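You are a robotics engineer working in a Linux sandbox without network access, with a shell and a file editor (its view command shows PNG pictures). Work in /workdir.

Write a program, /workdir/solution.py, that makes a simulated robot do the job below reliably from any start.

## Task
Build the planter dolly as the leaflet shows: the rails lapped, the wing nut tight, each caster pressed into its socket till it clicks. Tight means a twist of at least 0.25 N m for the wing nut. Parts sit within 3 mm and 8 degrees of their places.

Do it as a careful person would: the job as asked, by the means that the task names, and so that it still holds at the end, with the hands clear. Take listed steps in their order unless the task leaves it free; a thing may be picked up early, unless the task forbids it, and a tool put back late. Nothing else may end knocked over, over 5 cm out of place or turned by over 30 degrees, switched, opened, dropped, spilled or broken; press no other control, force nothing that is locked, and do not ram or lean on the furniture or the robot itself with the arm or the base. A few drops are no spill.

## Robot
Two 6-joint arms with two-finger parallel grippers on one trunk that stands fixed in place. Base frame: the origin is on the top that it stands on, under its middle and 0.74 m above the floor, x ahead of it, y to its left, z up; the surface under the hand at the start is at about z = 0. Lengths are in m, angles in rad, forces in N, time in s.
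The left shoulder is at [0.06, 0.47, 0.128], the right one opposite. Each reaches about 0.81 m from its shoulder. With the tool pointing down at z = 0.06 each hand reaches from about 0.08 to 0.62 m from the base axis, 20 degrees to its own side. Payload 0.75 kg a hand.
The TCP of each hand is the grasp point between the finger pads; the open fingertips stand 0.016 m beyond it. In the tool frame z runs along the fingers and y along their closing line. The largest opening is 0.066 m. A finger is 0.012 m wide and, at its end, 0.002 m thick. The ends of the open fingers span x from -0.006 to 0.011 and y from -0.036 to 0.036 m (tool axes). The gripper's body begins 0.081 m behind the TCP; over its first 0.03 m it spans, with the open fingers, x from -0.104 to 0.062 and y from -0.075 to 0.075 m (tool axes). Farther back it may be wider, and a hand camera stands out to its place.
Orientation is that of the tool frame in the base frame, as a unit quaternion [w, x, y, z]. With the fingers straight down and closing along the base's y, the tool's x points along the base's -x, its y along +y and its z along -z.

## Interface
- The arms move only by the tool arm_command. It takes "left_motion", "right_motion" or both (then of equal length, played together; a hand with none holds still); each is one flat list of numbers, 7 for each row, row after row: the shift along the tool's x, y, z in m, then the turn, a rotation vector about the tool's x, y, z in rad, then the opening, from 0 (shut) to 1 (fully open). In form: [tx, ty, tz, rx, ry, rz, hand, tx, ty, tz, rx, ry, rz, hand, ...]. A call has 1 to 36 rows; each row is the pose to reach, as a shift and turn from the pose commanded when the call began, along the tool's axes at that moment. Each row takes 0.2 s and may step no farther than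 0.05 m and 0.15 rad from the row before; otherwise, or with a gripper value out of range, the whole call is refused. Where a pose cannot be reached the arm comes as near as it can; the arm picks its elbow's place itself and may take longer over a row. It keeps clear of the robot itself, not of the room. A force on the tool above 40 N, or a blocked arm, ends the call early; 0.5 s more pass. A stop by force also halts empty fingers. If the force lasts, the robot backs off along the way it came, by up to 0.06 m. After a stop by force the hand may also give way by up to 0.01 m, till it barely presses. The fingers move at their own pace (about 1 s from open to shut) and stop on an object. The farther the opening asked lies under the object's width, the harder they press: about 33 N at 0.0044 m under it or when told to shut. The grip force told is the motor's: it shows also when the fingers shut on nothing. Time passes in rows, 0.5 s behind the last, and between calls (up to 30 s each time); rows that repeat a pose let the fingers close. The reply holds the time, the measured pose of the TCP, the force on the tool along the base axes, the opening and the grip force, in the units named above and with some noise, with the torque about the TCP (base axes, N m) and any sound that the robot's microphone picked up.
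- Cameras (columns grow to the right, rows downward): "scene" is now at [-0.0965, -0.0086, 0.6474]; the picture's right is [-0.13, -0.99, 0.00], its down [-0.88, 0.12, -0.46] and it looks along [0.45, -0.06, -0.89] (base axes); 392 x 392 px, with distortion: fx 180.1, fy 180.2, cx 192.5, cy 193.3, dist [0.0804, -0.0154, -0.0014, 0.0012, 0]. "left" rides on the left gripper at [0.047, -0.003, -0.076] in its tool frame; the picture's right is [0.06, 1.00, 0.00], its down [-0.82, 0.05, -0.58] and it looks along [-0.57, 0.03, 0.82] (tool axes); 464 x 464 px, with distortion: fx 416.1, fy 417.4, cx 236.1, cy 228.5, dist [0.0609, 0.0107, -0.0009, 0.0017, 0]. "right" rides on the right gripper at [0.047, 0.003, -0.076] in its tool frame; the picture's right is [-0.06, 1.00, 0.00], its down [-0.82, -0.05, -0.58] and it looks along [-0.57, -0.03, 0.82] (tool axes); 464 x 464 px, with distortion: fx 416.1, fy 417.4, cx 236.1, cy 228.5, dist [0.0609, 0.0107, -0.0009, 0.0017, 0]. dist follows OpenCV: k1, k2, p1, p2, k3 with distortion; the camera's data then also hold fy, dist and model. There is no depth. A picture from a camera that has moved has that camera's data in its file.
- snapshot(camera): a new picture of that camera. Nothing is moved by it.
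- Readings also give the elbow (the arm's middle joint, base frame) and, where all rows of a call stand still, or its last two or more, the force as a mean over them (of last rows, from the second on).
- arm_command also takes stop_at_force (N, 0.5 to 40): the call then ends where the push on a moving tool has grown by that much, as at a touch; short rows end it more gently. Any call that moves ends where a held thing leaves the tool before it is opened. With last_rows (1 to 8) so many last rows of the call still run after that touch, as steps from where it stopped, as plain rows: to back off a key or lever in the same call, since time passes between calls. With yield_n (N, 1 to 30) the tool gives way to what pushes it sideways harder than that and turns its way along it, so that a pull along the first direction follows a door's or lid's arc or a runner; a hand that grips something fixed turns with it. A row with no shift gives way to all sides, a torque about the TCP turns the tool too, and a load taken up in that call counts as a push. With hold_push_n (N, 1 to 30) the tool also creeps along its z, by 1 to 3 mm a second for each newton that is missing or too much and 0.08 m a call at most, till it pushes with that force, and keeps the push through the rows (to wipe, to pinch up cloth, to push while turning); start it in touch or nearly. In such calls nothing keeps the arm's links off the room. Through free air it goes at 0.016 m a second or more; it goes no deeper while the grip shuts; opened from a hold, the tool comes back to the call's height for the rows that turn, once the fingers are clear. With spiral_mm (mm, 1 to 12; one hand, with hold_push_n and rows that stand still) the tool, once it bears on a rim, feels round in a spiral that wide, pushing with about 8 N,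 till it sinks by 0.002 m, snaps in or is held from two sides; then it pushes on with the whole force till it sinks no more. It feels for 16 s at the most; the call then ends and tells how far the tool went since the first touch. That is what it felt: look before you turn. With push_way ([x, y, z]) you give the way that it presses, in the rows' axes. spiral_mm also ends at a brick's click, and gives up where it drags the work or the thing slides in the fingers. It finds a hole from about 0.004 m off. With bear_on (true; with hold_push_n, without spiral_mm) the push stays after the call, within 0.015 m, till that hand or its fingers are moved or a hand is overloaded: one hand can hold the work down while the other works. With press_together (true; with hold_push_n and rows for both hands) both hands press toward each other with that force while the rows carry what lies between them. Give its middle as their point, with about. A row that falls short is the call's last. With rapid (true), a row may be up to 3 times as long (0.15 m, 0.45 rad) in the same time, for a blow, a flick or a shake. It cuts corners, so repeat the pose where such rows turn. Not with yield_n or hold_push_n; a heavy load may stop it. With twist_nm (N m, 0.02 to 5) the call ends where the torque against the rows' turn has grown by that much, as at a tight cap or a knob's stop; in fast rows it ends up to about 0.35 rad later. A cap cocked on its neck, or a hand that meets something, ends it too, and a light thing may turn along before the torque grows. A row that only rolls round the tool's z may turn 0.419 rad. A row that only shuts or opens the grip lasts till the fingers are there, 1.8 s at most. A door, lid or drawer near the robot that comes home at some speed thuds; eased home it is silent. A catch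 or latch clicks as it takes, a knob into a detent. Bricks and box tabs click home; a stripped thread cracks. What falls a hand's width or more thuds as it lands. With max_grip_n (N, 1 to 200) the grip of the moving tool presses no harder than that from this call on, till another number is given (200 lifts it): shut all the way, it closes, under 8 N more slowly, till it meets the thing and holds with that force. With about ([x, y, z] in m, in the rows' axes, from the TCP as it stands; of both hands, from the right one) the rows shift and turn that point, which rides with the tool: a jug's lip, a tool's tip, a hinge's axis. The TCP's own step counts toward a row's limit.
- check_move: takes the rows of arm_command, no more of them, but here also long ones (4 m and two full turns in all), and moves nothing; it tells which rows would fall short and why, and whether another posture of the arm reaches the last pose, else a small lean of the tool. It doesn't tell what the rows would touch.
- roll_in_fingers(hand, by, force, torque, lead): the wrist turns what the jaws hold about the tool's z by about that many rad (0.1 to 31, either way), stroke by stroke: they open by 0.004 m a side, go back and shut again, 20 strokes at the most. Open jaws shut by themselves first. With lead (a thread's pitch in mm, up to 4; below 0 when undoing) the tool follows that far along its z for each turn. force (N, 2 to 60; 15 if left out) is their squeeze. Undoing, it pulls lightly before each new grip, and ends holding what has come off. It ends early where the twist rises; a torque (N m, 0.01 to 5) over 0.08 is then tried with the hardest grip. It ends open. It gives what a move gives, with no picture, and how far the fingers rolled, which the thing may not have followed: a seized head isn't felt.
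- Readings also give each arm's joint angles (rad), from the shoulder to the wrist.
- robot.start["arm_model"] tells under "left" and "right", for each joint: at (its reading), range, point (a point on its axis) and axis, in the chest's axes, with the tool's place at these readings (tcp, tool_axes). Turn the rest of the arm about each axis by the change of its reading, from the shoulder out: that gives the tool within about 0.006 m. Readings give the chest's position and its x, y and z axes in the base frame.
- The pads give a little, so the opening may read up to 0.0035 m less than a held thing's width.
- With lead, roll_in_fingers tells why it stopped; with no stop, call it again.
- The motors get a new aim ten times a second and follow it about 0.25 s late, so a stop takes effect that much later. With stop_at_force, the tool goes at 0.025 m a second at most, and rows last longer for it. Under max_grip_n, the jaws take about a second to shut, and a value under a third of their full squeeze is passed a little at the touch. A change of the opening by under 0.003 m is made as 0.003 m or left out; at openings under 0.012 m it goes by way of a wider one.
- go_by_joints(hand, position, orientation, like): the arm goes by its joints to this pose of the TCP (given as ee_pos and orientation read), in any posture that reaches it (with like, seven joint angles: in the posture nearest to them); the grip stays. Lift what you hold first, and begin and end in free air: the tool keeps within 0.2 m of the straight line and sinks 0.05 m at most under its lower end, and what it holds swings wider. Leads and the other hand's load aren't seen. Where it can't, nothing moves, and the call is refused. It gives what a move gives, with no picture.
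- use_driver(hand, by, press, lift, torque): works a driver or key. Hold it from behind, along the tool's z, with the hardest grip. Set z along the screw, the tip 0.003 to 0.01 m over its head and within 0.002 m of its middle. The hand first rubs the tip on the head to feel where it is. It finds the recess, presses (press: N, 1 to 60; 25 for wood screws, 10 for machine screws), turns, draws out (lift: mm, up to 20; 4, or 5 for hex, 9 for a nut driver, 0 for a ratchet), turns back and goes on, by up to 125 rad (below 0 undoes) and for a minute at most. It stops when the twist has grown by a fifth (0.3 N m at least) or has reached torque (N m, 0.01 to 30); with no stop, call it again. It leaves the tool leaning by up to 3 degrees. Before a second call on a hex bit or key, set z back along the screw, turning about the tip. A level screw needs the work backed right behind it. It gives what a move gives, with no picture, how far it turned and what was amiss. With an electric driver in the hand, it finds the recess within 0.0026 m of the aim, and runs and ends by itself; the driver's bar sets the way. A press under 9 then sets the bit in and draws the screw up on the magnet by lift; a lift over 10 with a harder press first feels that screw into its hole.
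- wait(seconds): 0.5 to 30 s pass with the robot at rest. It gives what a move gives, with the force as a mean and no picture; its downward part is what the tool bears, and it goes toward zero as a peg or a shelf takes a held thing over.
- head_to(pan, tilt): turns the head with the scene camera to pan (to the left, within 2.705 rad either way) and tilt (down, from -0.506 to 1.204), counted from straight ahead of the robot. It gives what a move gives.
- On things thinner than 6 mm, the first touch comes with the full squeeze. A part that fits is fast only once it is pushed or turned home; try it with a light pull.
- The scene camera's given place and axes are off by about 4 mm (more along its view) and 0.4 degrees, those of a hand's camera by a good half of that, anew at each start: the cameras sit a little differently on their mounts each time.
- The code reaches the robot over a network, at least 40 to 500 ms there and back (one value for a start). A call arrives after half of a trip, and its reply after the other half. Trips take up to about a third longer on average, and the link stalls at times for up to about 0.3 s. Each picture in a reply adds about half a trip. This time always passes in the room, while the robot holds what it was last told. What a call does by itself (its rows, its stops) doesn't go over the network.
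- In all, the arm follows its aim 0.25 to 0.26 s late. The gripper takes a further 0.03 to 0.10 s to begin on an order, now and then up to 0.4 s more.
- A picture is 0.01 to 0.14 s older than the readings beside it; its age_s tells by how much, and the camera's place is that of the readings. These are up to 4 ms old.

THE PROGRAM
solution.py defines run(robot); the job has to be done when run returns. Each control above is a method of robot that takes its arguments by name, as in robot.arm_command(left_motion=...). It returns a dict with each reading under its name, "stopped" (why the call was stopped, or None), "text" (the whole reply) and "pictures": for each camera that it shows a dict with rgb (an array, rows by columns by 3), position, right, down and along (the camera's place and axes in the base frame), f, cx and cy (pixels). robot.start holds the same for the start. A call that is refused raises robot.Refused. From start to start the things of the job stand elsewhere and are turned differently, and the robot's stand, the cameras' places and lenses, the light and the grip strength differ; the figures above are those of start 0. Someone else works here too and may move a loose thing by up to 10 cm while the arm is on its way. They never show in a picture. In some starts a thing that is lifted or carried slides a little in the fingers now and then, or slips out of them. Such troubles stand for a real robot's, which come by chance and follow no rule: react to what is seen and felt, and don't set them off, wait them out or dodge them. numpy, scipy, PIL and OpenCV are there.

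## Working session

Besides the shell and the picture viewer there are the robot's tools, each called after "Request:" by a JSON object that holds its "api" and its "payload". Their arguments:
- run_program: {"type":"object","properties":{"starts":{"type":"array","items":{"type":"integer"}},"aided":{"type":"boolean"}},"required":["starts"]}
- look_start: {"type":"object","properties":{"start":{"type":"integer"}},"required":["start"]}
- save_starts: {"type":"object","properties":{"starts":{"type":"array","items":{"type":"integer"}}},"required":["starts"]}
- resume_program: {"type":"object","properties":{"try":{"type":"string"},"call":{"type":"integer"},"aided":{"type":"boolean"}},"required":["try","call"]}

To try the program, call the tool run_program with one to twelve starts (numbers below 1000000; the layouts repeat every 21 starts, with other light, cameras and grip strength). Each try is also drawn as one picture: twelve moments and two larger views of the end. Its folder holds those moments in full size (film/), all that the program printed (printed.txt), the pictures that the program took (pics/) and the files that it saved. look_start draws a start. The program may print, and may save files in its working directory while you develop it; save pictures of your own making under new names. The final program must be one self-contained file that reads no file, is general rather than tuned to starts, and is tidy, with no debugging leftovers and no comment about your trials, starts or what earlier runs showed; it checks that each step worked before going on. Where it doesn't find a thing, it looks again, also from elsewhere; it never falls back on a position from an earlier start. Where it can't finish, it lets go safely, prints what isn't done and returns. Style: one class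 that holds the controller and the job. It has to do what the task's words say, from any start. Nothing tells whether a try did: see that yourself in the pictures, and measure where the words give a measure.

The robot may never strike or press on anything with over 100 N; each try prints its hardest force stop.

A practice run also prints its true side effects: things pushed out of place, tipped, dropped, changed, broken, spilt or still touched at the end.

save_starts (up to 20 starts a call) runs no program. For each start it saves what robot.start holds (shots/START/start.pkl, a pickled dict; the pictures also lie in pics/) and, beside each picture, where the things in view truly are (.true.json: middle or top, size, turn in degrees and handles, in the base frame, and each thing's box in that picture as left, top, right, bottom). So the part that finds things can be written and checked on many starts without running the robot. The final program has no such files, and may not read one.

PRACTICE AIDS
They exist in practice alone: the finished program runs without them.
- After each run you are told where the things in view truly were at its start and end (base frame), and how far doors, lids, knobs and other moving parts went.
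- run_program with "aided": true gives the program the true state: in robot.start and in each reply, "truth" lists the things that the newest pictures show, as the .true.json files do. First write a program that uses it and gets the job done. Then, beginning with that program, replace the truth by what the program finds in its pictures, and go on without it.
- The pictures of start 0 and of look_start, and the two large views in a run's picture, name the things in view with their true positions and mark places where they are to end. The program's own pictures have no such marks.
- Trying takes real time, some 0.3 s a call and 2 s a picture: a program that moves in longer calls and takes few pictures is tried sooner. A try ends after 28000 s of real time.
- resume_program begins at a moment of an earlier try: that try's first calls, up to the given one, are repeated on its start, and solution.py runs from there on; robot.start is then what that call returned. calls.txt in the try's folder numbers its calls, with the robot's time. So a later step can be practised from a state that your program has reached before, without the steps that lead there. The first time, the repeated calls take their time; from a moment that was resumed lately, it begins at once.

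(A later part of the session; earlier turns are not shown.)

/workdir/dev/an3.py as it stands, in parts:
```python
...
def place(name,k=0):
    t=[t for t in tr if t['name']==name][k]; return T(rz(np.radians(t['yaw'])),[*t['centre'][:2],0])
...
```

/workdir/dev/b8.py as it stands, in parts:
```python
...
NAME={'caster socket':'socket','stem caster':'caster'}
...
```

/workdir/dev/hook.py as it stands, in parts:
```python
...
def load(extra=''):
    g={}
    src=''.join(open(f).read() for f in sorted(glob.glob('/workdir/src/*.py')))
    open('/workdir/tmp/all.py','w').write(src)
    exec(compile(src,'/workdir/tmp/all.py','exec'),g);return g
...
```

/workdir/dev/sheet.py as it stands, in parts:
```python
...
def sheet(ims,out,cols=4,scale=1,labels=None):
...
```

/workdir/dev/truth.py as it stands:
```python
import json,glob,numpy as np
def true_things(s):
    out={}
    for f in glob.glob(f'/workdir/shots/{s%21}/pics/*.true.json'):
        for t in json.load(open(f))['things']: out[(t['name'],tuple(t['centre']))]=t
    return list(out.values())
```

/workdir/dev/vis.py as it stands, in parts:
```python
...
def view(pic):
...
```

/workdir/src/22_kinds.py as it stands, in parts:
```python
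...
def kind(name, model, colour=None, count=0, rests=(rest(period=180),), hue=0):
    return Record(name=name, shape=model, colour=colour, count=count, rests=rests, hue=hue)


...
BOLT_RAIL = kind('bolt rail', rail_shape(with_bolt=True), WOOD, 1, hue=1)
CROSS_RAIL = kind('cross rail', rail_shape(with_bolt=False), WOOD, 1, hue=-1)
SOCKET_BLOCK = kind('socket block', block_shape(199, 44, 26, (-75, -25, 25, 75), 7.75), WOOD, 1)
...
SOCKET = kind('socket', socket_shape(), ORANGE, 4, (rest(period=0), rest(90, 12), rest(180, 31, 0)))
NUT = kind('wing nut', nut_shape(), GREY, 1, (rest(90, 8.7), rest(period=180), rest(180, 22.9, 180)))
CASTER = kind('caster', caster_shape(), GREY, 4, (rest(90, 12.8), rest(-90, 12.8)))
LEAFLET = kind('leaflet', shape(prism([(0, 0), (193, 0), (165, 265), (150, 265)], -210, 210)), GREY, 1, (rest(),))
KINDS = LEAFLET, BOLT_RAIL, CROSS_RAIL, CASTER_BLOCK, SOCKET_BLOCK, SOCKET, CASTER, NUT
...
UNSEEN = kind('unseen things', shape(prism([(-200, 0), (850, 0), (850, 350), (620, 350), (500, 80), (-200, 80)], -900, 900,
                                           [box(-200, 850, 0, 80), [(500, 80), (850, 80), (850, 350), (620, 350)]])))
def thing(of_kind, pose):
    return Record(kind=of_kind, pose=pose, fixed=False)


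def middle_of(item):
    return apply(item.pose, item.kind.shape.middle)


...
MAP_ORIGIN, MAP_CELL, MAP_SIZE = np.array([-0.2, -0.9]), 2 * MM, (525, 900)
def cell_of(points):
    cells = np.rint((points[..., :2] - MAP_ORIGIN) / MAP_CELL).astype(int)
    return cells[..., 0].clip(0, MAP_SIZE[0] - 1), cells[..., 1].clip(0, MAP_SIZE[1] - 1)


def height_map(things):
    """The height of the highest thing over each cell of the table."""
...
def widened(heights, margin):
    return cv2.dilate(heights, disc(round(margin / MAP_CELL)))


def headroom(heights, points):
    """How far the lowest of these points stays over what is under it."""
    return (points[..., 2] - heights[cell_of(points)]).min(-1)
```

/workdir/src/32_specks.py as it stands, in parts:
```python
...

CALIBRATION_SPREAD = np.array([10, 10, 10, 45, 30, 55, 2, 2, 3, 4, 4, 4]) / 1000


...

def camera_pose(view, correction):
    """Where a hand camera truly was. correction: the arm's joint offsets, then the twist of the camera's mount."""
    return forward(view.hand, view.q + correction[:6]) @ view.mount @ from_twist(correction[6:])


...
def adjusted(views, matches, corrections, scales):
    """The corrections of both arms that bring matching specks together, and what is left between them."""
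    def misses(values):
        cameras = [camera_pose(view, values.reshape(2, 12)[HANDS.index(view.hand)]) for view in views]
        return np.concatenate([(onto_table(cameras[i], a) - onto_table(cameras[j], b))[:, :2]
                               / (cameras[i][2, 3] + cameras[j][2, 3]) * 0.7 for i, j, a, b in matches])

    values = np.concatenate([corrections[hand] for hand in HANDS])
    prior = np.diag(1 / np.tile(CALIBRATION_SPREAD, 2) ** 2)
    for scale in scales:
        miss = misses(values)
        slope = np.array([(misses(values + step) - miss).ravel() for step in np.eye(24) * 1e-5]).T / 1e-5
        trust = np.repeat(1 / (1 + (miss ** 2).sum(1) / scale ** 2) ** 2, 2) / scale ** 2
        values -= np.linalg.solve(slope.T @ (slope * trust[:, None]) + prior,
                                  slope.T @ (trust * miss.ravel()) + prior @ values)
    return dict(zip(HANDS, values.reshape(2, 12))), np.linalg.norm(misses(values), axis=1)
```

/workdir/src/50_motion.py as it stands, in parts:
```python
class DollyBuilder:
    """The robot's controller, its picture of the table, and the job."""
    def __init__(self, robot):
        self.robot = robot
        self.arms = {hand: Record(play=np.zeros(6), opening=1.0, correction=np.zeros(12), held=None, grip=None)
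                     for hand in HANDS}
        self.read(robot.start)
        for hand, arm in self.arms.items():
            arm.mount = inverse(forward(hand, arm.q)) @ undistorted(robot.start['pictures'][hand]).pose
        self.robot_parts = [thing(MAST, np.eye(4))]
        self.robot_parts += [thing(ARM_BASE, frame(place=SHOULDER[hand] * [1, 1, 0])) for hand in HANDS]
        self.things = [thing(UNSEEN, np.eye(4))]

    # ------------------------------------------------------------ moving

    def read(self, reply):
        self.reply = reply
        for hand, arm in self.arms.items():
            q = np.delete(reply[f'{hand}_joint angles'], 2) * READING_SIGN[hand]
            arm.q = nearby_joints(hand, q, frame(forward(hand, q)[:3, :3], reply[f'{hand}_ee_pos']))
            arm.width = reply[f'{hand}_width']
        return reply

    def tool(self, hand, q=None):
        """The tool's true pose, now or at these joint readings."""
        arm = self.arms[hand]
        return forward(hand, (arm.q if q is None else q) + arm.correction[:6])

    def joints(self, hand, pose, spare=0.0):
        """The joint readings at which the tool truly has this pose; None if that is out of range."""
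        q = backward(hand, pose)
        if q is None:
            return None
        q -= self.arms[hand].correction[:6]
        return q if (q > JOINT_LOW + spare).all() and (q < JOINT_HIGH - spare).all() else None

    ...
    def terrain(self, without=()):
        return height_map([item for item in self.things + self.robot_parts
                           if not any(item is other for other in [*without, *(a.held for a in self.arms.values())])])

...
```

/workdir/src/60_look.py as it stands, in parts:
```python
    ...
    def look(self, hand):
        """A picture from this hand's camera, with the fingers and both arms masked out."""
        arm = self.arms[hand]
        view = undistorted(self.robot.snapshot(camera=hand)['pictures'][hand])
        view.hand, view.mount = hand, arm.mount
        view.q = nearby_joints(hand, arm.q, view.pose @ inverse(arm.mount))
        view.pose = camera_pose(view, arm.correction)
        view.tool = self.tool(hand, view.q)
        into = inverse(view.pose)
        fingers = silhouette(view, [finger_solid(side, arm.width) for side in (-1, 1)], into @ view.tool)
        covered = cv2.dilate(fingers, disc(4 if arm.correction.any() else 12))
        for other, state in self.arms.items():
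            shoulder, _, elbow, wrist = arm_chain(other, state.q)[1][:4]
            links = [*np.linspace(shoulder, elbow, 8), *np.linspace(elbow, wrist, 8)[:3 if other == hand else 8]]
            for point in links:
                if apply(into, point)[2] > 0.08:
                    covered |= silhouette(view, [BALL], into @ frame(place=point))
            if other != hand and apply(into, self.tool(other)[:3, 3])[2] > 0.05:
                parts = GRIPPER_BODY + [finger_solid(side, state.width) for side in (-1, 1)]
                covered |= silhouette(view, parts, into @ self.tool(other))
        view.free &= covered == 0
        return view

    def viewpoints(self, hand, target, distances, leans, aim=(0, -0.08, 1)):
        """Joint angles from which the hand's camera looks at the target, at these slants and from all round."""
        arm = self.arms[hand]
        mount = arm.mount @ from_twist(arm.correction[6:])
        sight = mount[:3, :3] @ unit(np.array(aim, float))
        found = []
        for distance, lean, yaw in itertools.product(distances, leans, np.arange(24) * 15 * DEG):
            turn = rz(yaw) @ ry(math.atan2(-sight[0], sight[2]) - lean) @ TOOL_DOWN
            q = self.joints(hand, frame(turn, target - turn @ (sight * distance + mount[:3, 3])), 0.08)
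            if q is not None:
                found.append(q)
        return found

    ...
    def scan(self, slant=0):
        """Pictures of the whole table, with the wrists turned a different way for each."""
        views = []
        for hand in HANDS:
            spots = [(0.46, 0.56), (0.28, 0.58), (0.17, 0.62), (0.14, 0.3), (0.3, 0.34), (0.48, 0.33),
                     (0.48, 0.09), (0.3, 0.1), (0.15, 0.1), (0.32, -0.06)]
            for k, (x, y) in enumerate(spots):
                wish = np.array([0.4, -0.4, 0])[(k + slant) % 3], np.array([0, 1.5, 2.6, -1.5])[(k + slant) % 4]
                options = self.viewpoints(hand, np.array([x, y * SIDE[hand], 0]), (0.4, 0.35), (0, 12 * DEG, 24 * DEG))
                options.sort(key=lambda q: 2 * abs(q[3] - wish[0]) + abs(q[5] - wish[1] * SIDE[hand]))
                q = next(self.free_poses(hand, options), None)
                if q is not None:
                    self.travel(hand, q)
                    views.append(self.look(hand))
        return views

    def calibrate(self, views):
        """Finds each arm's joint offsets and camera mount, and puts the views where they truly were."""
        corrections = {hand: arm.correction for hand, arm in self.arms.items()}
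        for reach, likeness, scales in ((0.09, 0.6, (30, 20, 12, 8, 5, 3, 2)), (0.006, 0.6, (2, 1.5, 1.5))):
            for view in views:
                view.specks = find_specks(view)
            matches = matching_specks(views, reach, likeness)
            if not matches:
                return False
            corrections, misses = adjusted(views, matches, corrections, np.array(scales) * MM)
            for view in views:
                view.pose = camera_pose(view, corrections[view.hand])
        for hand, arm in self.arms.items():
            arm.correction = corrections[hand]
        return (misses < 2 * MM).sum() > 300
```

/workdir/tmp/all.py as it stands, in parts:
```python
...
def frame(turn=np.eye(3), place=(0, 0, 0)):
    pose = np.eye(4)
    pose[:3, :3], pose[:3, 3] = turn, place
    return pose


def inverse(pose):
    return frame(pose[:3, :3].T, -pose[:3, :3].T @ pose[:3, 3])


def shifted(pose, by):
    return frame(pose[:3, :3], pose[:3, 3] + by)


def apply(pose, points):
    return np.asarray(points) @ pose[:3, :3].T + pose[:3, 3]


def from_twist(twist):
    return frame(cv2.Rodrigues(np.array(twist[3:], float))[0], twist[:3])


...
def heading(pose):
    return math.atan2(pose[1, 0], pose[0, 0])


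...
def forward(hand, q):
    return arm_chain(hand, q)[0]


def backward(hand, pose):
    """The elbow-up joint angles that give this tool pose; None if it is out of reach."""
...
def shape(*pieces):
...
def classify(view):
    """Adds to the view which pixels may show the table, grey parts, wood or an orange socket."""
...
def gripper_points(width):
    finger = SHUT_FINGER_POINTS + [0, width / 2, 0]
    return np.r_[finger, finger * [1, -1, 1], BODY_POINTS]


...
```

```bash
cd /workdir; python - <<'E'
def sub(p,*pairs):
    p='/workdir/src/'+p;s=open(p).read()
    for a,b in pairs:
        assert a in s,(p,a)
        s=s.replace(a,b)
    open(p,'w').write(s)
sub('32_specks.py',
('''CALIBRATION_SPREAD = np.array([10, 10, 10, 45, 30, 55, 2, 2, 3, 4, 4, 4]) / 1000
''','''# An arm's correction: its six joint offsets, the twist of its camera's mount, the twist of its base.
CORRECTION_SPREAD = np.array([15, 10, 10, 45, 30, 55, 2, 2, 3, 4, 4, 4, 5, 5, 2, 6, 6, 0.1]) / 1000
'''),
('''def camera_pose(view, correction):
    """Where a hand camera truly was. correction: the arm's joint offsets, then the twist of the camera's mount."""
    return forward(view.hand, view.q + correction[:6]) @ view.mount @ from_twist(correction[6:])
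''','''def base_error(hand, correction):
    return frame(place=SHOULDER[hand]) @ from_twist(correction[12:]) @ frame(place=-SHOULDER[hand])


def camera_pose(view, correction):
    """Where a hand camera truly was."""
    tool = base_error(view.hand, correction) @ forward(view.hand, view.q + correction[:6])
    return tool @ view.mount @ from_twist(correction[6:12])
'''),
('values.reshape(2, 12)','values.reshape(2, -1)'),('CALIBRATION_SPREAD','CORRECTION_SPREAD'),('np.eye(24)','np.eye(len(values))'))
sub('50_motion.py',
('''        self.arms = {hand: Record(play=np.zeros(6), opening=1.0, correction=np.zeros(12), held=None, grip=None)
                     for hand in HANDS}''','''        self.arms = {hand: Record(play=np.zeros(6), opening=1.0, correction=np.zeros(18), base=np.eye(4),
                                  held=None, grip=None) for hand in HANDS}'''),
('return forward(hand, (arm.q if','return arm.base @ forward(hand, (arm.q if'),
('''        q = backward(hand, pose)
        if q is None:
            return None
        q -= self.arms[hand].correction[:6]
''','''        arm = self.arms[hand]
        q = backward(hand, inverse(arm.base) @ pose)
        if q is None:
            return None
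        q -= arm.correction[:6]
'''),
('''        self.things = [thing(UNSEEN, np.eye(4))]
''','''        self.things = [thing(UNSEEN, np.eye(4))]
        self.area = WORK_AREA
        self.site = None
'''))
sub('60_look.py',('arm.correction[6:])','arm.correction[6:12])'),
('''            arm.correction = corrections[hand]
''','''            arm.correction, arm.base = corrections[hand], base_error(hand, corrections[hand])
'''),
('''        view.free &= covered == 0
''','''        view.free &= covered == 0
        classify(view)
'''),
('spots = [(0.46, 0.56), (0.28, 0.58), (0.17, 0.62), (0.14, 0.3), (0.3, 0.34), (0.48, 0.33),\n                     (0.48, 0.09), (0.3, 0.1), (0.15, 0.1), (0.32, -0.06)]',
 'spots = [(0.5, 0.52), (0.4, 0.66), (0.3, 0.54), (0.19, 0.62), (0.14, 0.3), (0.3, 0.32), (0.48, 0.33),\n                     (0.48, 0.09), (0.3, 0.1), (0.15, 0.1), (0.32, -0.06)]'))
E
cat > src/42_grasps.py <<'E'
# ---------------------------------------------------------------- grasps

FINGERTIP = 16 * MM


def pinches(point, across, width, angles, reaches, pad=4, cost=0.0):
    """Tool poses in a part's frame that pinch it at a point (mm), closing along the axis across (0: x, 1: y).

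    angles: how far the tool leans, about that axis, from pointing down the part's z; reaches: how far the
    fingertips go past the point; pad: where the point lies along the tool's x.
    """
    grasps = []
    for angle, flip, reach in itertools.product(angles, (0, math.pi), reaches):
        turn = rz(90 * DEG * (across - 1)) @ ry(angle * DEG) @ TOOL_DOWN @ rz(flip)
        spot = np.array([pad * MM, 0, FINGERTIP - reach * MM])
        grasps.append(Record(pose=frame(turn, np.array(point) * MM - turn @ spot), spot=spot, width=width * MM,
                             cost=cost + 0.1 * (max(reaches) - reach)))
    return grasps


def rail_grasps(places):
    """Across the rail; a grasp costs more the farther off the middle it is, or if the camera faces away from it."""
    grasps = []
    for x in places:
        for side in {np.sign(x), -np.sign(x)}:
            for grasp in pinches((side * x, 0, 13), 1, 45, range(-30, 31, 10), (9,), cost=abs(x) / 50):
                grasp.cost += 3.0 * (side * x * grasp.pose[0, 0] < 0)
                grasps.append(grasp)
    return grasps


ALL_ROUND = range(-180, 180, 10)
TIPPED = [sign * angle for sign in (1, -1) for angle in (0, 20, 35, 40, 45, 50, 55, 60, 75, 90, 105, 120, 135, 160)]
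GRASPS = {
    BOLT_RAIL.name: rail_grasps((34, 50, 70)),
    CROSS_RAIL.name: rail_grasps((42, 55, 75)),
    SOCKET.name: pinches((0, 0, 26), 0, 24, ALL_ROUND, (4.5,)),
    NUT.name: pinches((0, 0, 16.3), 0, 41, TIPPED, (6, 4)),
    CASTER.name: pinches((12.5, 0, 35.5), 0, 46, TIPPED, (9, 7)),
}
NUT_TURNING = pinches((0, 0, 8), 1, 17.4, (0,), (5,), pad=0)
CASTER_PRESSING = pinches((1, 0, 19), 1, 24.6, (0,), (7,), pad=2)


def spun(pose, count=24):
    """A pose turned in even steps about its own z."""
    return [pose @ frame(rz(k * 2 * math.pi / count)) for k in range(count)]


def same_looking(item):
    """The poses in which a part would look as it does now."""
    return spun(item.pose) if item.kind is SOCKET else [item.pose]


def strain(q):
    """How awkward a posture is: it grows near the joints' limits."""
    return 2 * np.exp(-np.minimum(q - JOINT_LOW, JOINT_HIGH - q) / 0.15).sum()


E
cat > src/70_plan.py <<'E'
    # ------------------------------------------------------------ planning

    def rooms(self, without=()):
        """Height maps widened by ever smaller margins, each with what it costs to need no more than that."""
        heights = self.terrain(without)
        return [(widened(heights, margin * MM), cost) for margin, cost in ((12, 0), (7, 0.6), (3.5, 2.5))]

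    def stance(self, hand, pose, grasp, rooms, backing):
        """Cost and joint angles for taking up this tool pose with open jaws, coming from backing; None if it cannot."""
        if pose[2, 2] > -0.55:
            return None
        q, before = (self.joints(hand, shifted(pose, share * backing), 0.02) for share in (0, 1))
        if q is None or before is None or np.abs(q - before).max() > 1:
            return None
        points = apply(pose, gripper_points(min(grasp.width + 2 * JAW_GAP, 66 * MM)))
        for heights, cost in rooms:
            if all(headroom(heights, points + share * backing) > 1.4 * MM for share in (0, 0.3, 0.6, 1)):
                return cost + max(strain(q), strain(before)) + 4 * (1 + pose[2, 2]), q
        return None

    def stances(self, poses, grasps, rooms, picking, hands=HANDS):
        """The ways to hold a part in one of these poses, cheapest first."""
        found = []
        for (k, grasp), pose in itertools.product(enumerate(grasps), poses):
            tool = pose @ grasp.pose
            for hand in hands if tool[2, 2] < -0.55 and abs(tool[2, 1]) < 0.45 else ():
                way = self.stance(hand, tool, grasp, rooms, -tool[:3, 2] * BACK_OFF if picking else UP * HOVER)
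                if way:
                    found.append(Record(hand=hand, grasp=grasp, pose=pose, cost=way[0] + grasp.cost / 2, q=way[1]))
        return sorted(found, key=lambda way: way.cost)

    @staticmethod
    def paired(picks, places):
        """The cheapest pick and place that use the same hand and grasp; None if there are none."""
        pairs = [(pick, place) for pick in picks for place in places
                 if pick.hand == place.hand and pick.grasp is place.grasp]
        return min(pairs, key=lambda p: p[0].cost + p[1].cost + 0.15 * np.abs(p[0].q - p[1].q).max(), default=None)

    def free_spots(self, item, towards):
        """Places on the table where a part may be put down for a while, best first."""
        taken = self.terrain([item]) > 0
        if self.site is not None:
            taken |= height_map([thing(BOLT_RAIL, self.site), thing(CROSS_RAIL, self.site @ LAPPED)]) > 0
        room = cv2.distanceTransform(np.uint8(~taken), cv2.DIST_L2, 5) * MAP_CELL
        spots = np.mgrid[0.1:0.52:0.03, self.area[0, 1] + 0.1:self.area[1, 1] - 0.1:0.03].reshape(2, -1).T
        spare = room[cell_of(spots)] - min(item.kind.shape.radius, 0.05)
        reach = np.min([np.linalg.norm(spots - SHOULDER[hand][:2], axis=1) for hand in HANDS], axis=0)
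        cost = (np.linalg.norm(spots - middle_of(item)[:2], axis=1) + np.linalg.norm(spots - towards[:2], axis=1)
                + 12 * np.maximum(0.06 - spare, 0) + 3 * np.maximum(np.abs(reach - 0.4) - 0.1, 0))
        return [spots[k] for k in np.argsort(cost) if spare[k] > 0.02], widened(np.uint8(taken), 0.018)

    def layovers(self, item, towards):
        """Groups of resting poses for a part, one group for each free spot."""
        spots, taken = self.free_spots(item, towards)
        for spot in spots:
            poses = []
            for way in item.kind.rests[:2]:
                middle = apply(way.pose, item.kind.shape.middle) * [1, 1, 0]
                poses += [turn @ shifted(way.pose, -middle) for turn in spun(frame(place=(*spot, 0)), 12)]
            yield [pose for pose in poses if not taken[cell_of(apply(pose, item.kind.shape.skin))].any()]

    def plan(self, item, goals, grasps=None):
        """A pick and a place that bring a part to one of the goals, else to where it can better be taken from.

        Returns the pick, the place, and whether that place is a goal.
        """
        rooms, usual = self.rooms([item]), GRASPS[item.kind.name]
        picks = self.stances(same_looking(item), usual if grasps is None else usual + grasps, rooms, True)
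        places = self.stances(goals, grasps or usual, rooms, False)
        direct = self.paired(picks, places)
        if not picks or not places:
            raise RuntimeError(f'there is no room to {"place" if picks else "take"} the {item.kind.name}')
        best = (direct[0].cost + direct[1].cost, *direct, True) if direct else (math.inf,)
        first, second = ({(way.hand, id(way.grasp)): way for way in ways[::-1]} for ways in (picks, places))
        fallback, finds = None, 0
        for poses in itertools.islice(self.layovers(item, places[0].pose[:3, 3]), 60):
            if best[0] < picks[0].cost + places[0].cost + LAYOVER_COST or finds > 5:
                break
            for pose in poses:
                ways = (way for pick in first.values()
                        for way in self.stances([pose], [pick.grasp], rooms, False, [pick.hand]))
                there = self.paired(first.values(), list(ways))
                if there is None:
                    continue
                fallback = fallback or there
                again = spun(pose, 12 if abs(pose[2, 2]) > 0.9 else 4) if item.kind is SOCKET else [pose]
                onward = self.paired([way for place in second.values() for way in
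                                      self.stances(again, [place.grasp], rooms, True, [place.hand])], second.values())
                if onward:
                    cost = sum(way.cost for way in there + onward) + LAYOVER_COST
                    best = min(best, (cost, *there, False), key=lambda option: option[0])
            finds += best[0] < math.inf
        if best[0] < math.inf:
            return best[1:]
        if fallback is None:
            raise RuntimeError(f'the {item.kind.name} cannot be brought any nearer')
        return *fallback, False

    def sites(self):
        """Poses for the bolt rail at which the whole dolly has room and is in reach, best first."""
        rail = self.first(BOLT_RAIL)
        grid = np.mgrid[0.14:0.44:0.01, -0.36:0.37:0.01, 0:math.pi:5 * DEG].reshape(3, -1).T
        grid = np.r_[[[*rail.pose[:2, 3], heading(rail.pose)]], grid]
        along = np.linspace(-0.135, 0.135, 13)[:, None]
        way = np.c_[np.cos(grid[:, 2]), np.sin(grid[:, 2])][:, None]
        bolt, cross = (grid[:, None, :2] + along * axis for axis in (way, way[..., ::-1] * [-1, 1]))

        def gap(things, points):
            room = cv2.distanceTransform(np.uint8(height_map(things) == 0), cv2.DIST_L2, 5) * MAP_CELL
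            return room[cell_of(points)].min(1) - 26 * MM

        both = np.concatenate([bolt, cross], axis=1)
        fixed = gap([item for item in self.things if item.kind.name not in GRASPS] + self.robot_parts, both)
        reach = np.min([np.linalg.norm(both[:, [0, 6, 12, 13, 25]] - SHOULDER[hand][:2], axis=2) for hand in HANDS], 0)
        cost = 40 * np.maximum(0.035 - fixed, 0) + 25 * np.maximum(reach - 0.52, 0).sum(1) + 0.8
        cost += 2.0 * (gap([self.first(CROSS_RAIL)], bolt) < SITE_MARGIN)
        for item in self.things:
            if item.kind in (SOCKET, NUT, CASTER):
                cost += np.interp(gap([item], both), [SITE_MARGIN, SITE_MARGIN + MM, 0.08], [0.8, 0.25, 0])
        cost[0] -= 0.8
        usable = (fixed > 0.012) & (reach.max(1) < 0.575) & (reach[:, 1] < 0.56) & (reach.min(1) > 0.2)
        usable &= (both[..., 1] > self.area[0, 1] + 0.04).all(1) & (both[..., 1] < self.area[1, 1] - 0.04).all(1)
        return [frame(rz(grid[k, 2]), (*grid[k, :2], 0)) for k in np.argsort(cost) if usable[k]][:400]

    def first(self, of_kind):
        return next((item for item in self.things if item.kind is of_kind), None)

E
cat >> src/42_grasps.py <<'E'
JAW_GAP, BACK_OFF, HOVER = 7 * MM, 55 * MM, 45 * MM
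SITE_MARGIN, LAYOVER_COST = 12 * MM, 3.0
LAPPED = frame(rz(90 * DEG))


E
python - <<'E'
p='/workdir/src/22_kinds.py';s=open(p).read()
open(p,'w').write(s)
E
cat > dev/b11.py <<'E'
from b8 import *
KN={k.name:k for k in KINDS}
def world(s):
    st=pickle.load(open(f'shots/{s}/start.pkl','rb'));b=DollyBuilder(Record(start=st));b.things=[];b.area=np.array([[-.04,-.58],[.76,.53]])
    for t in true_things(s):
        k=KN[NAME.get(t['name'],t['name'])];yaw=t['yaw']*DEG+(90*DEG if k is LEAFLET else 0)
        p=frame(rz(yaw))@k.rests[0].pose;p[:2,3]+=np.array(t['centre'][:2])-apply(p,k.shape.middle)[:2];p[2,3]+=max(0,t['foot_top_z'][0]+.001)*(t['foot_top_z'][0]>.01)
        b.things.append(thing(k,p))
    if not b.first(SOCKET_BLOCK): b.things.append(thing(SOCKET_BLOCK,frame(rz(90*DEG),(.28,.125,0))))
    return b
def pic(b):
    H=b.terrain();im=np.dstack([np.uint8(np.clip(H*3000+60*(H>0),0,255))]*3)
    im[...,0]|=np.uint8(height_map([thing(BOLT_RAIL,b.site),thing(CROSS_RAIL,b.site@LAPPED)])>0)*200
    return im[::-1,::-1][60:440,100:800]
if __name__=='__main__':
    ims=[]
    for s in range(20):
        b=world(s);t=time.time();S=b.sites();print(s,len(S),round(time.time()-t,1),end='; ');b.site=S[0];ims.append(pic(b))
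    sheet(ims,'tmp/a.png',4,0.55,labels=list(range(20)))
E
python dev/b11.py
```

```text
0 400 0.8; 1 400 0.6; 2 400 0.7; 3 400 0.6; 4 400 0.7; 5 400 0.6; 6 400 0.6; 7 400 0.7; 8 400 0.6; 9 400 0.7; 10 400 0.6; 11 400 0.7; 12 400 0.7; 13 400 0.7; 14 400 0.7; 15 400 0.6; 16 400 0.6; 17 400 0.7; 18 400 0.7; 19 400 0.6; 
```

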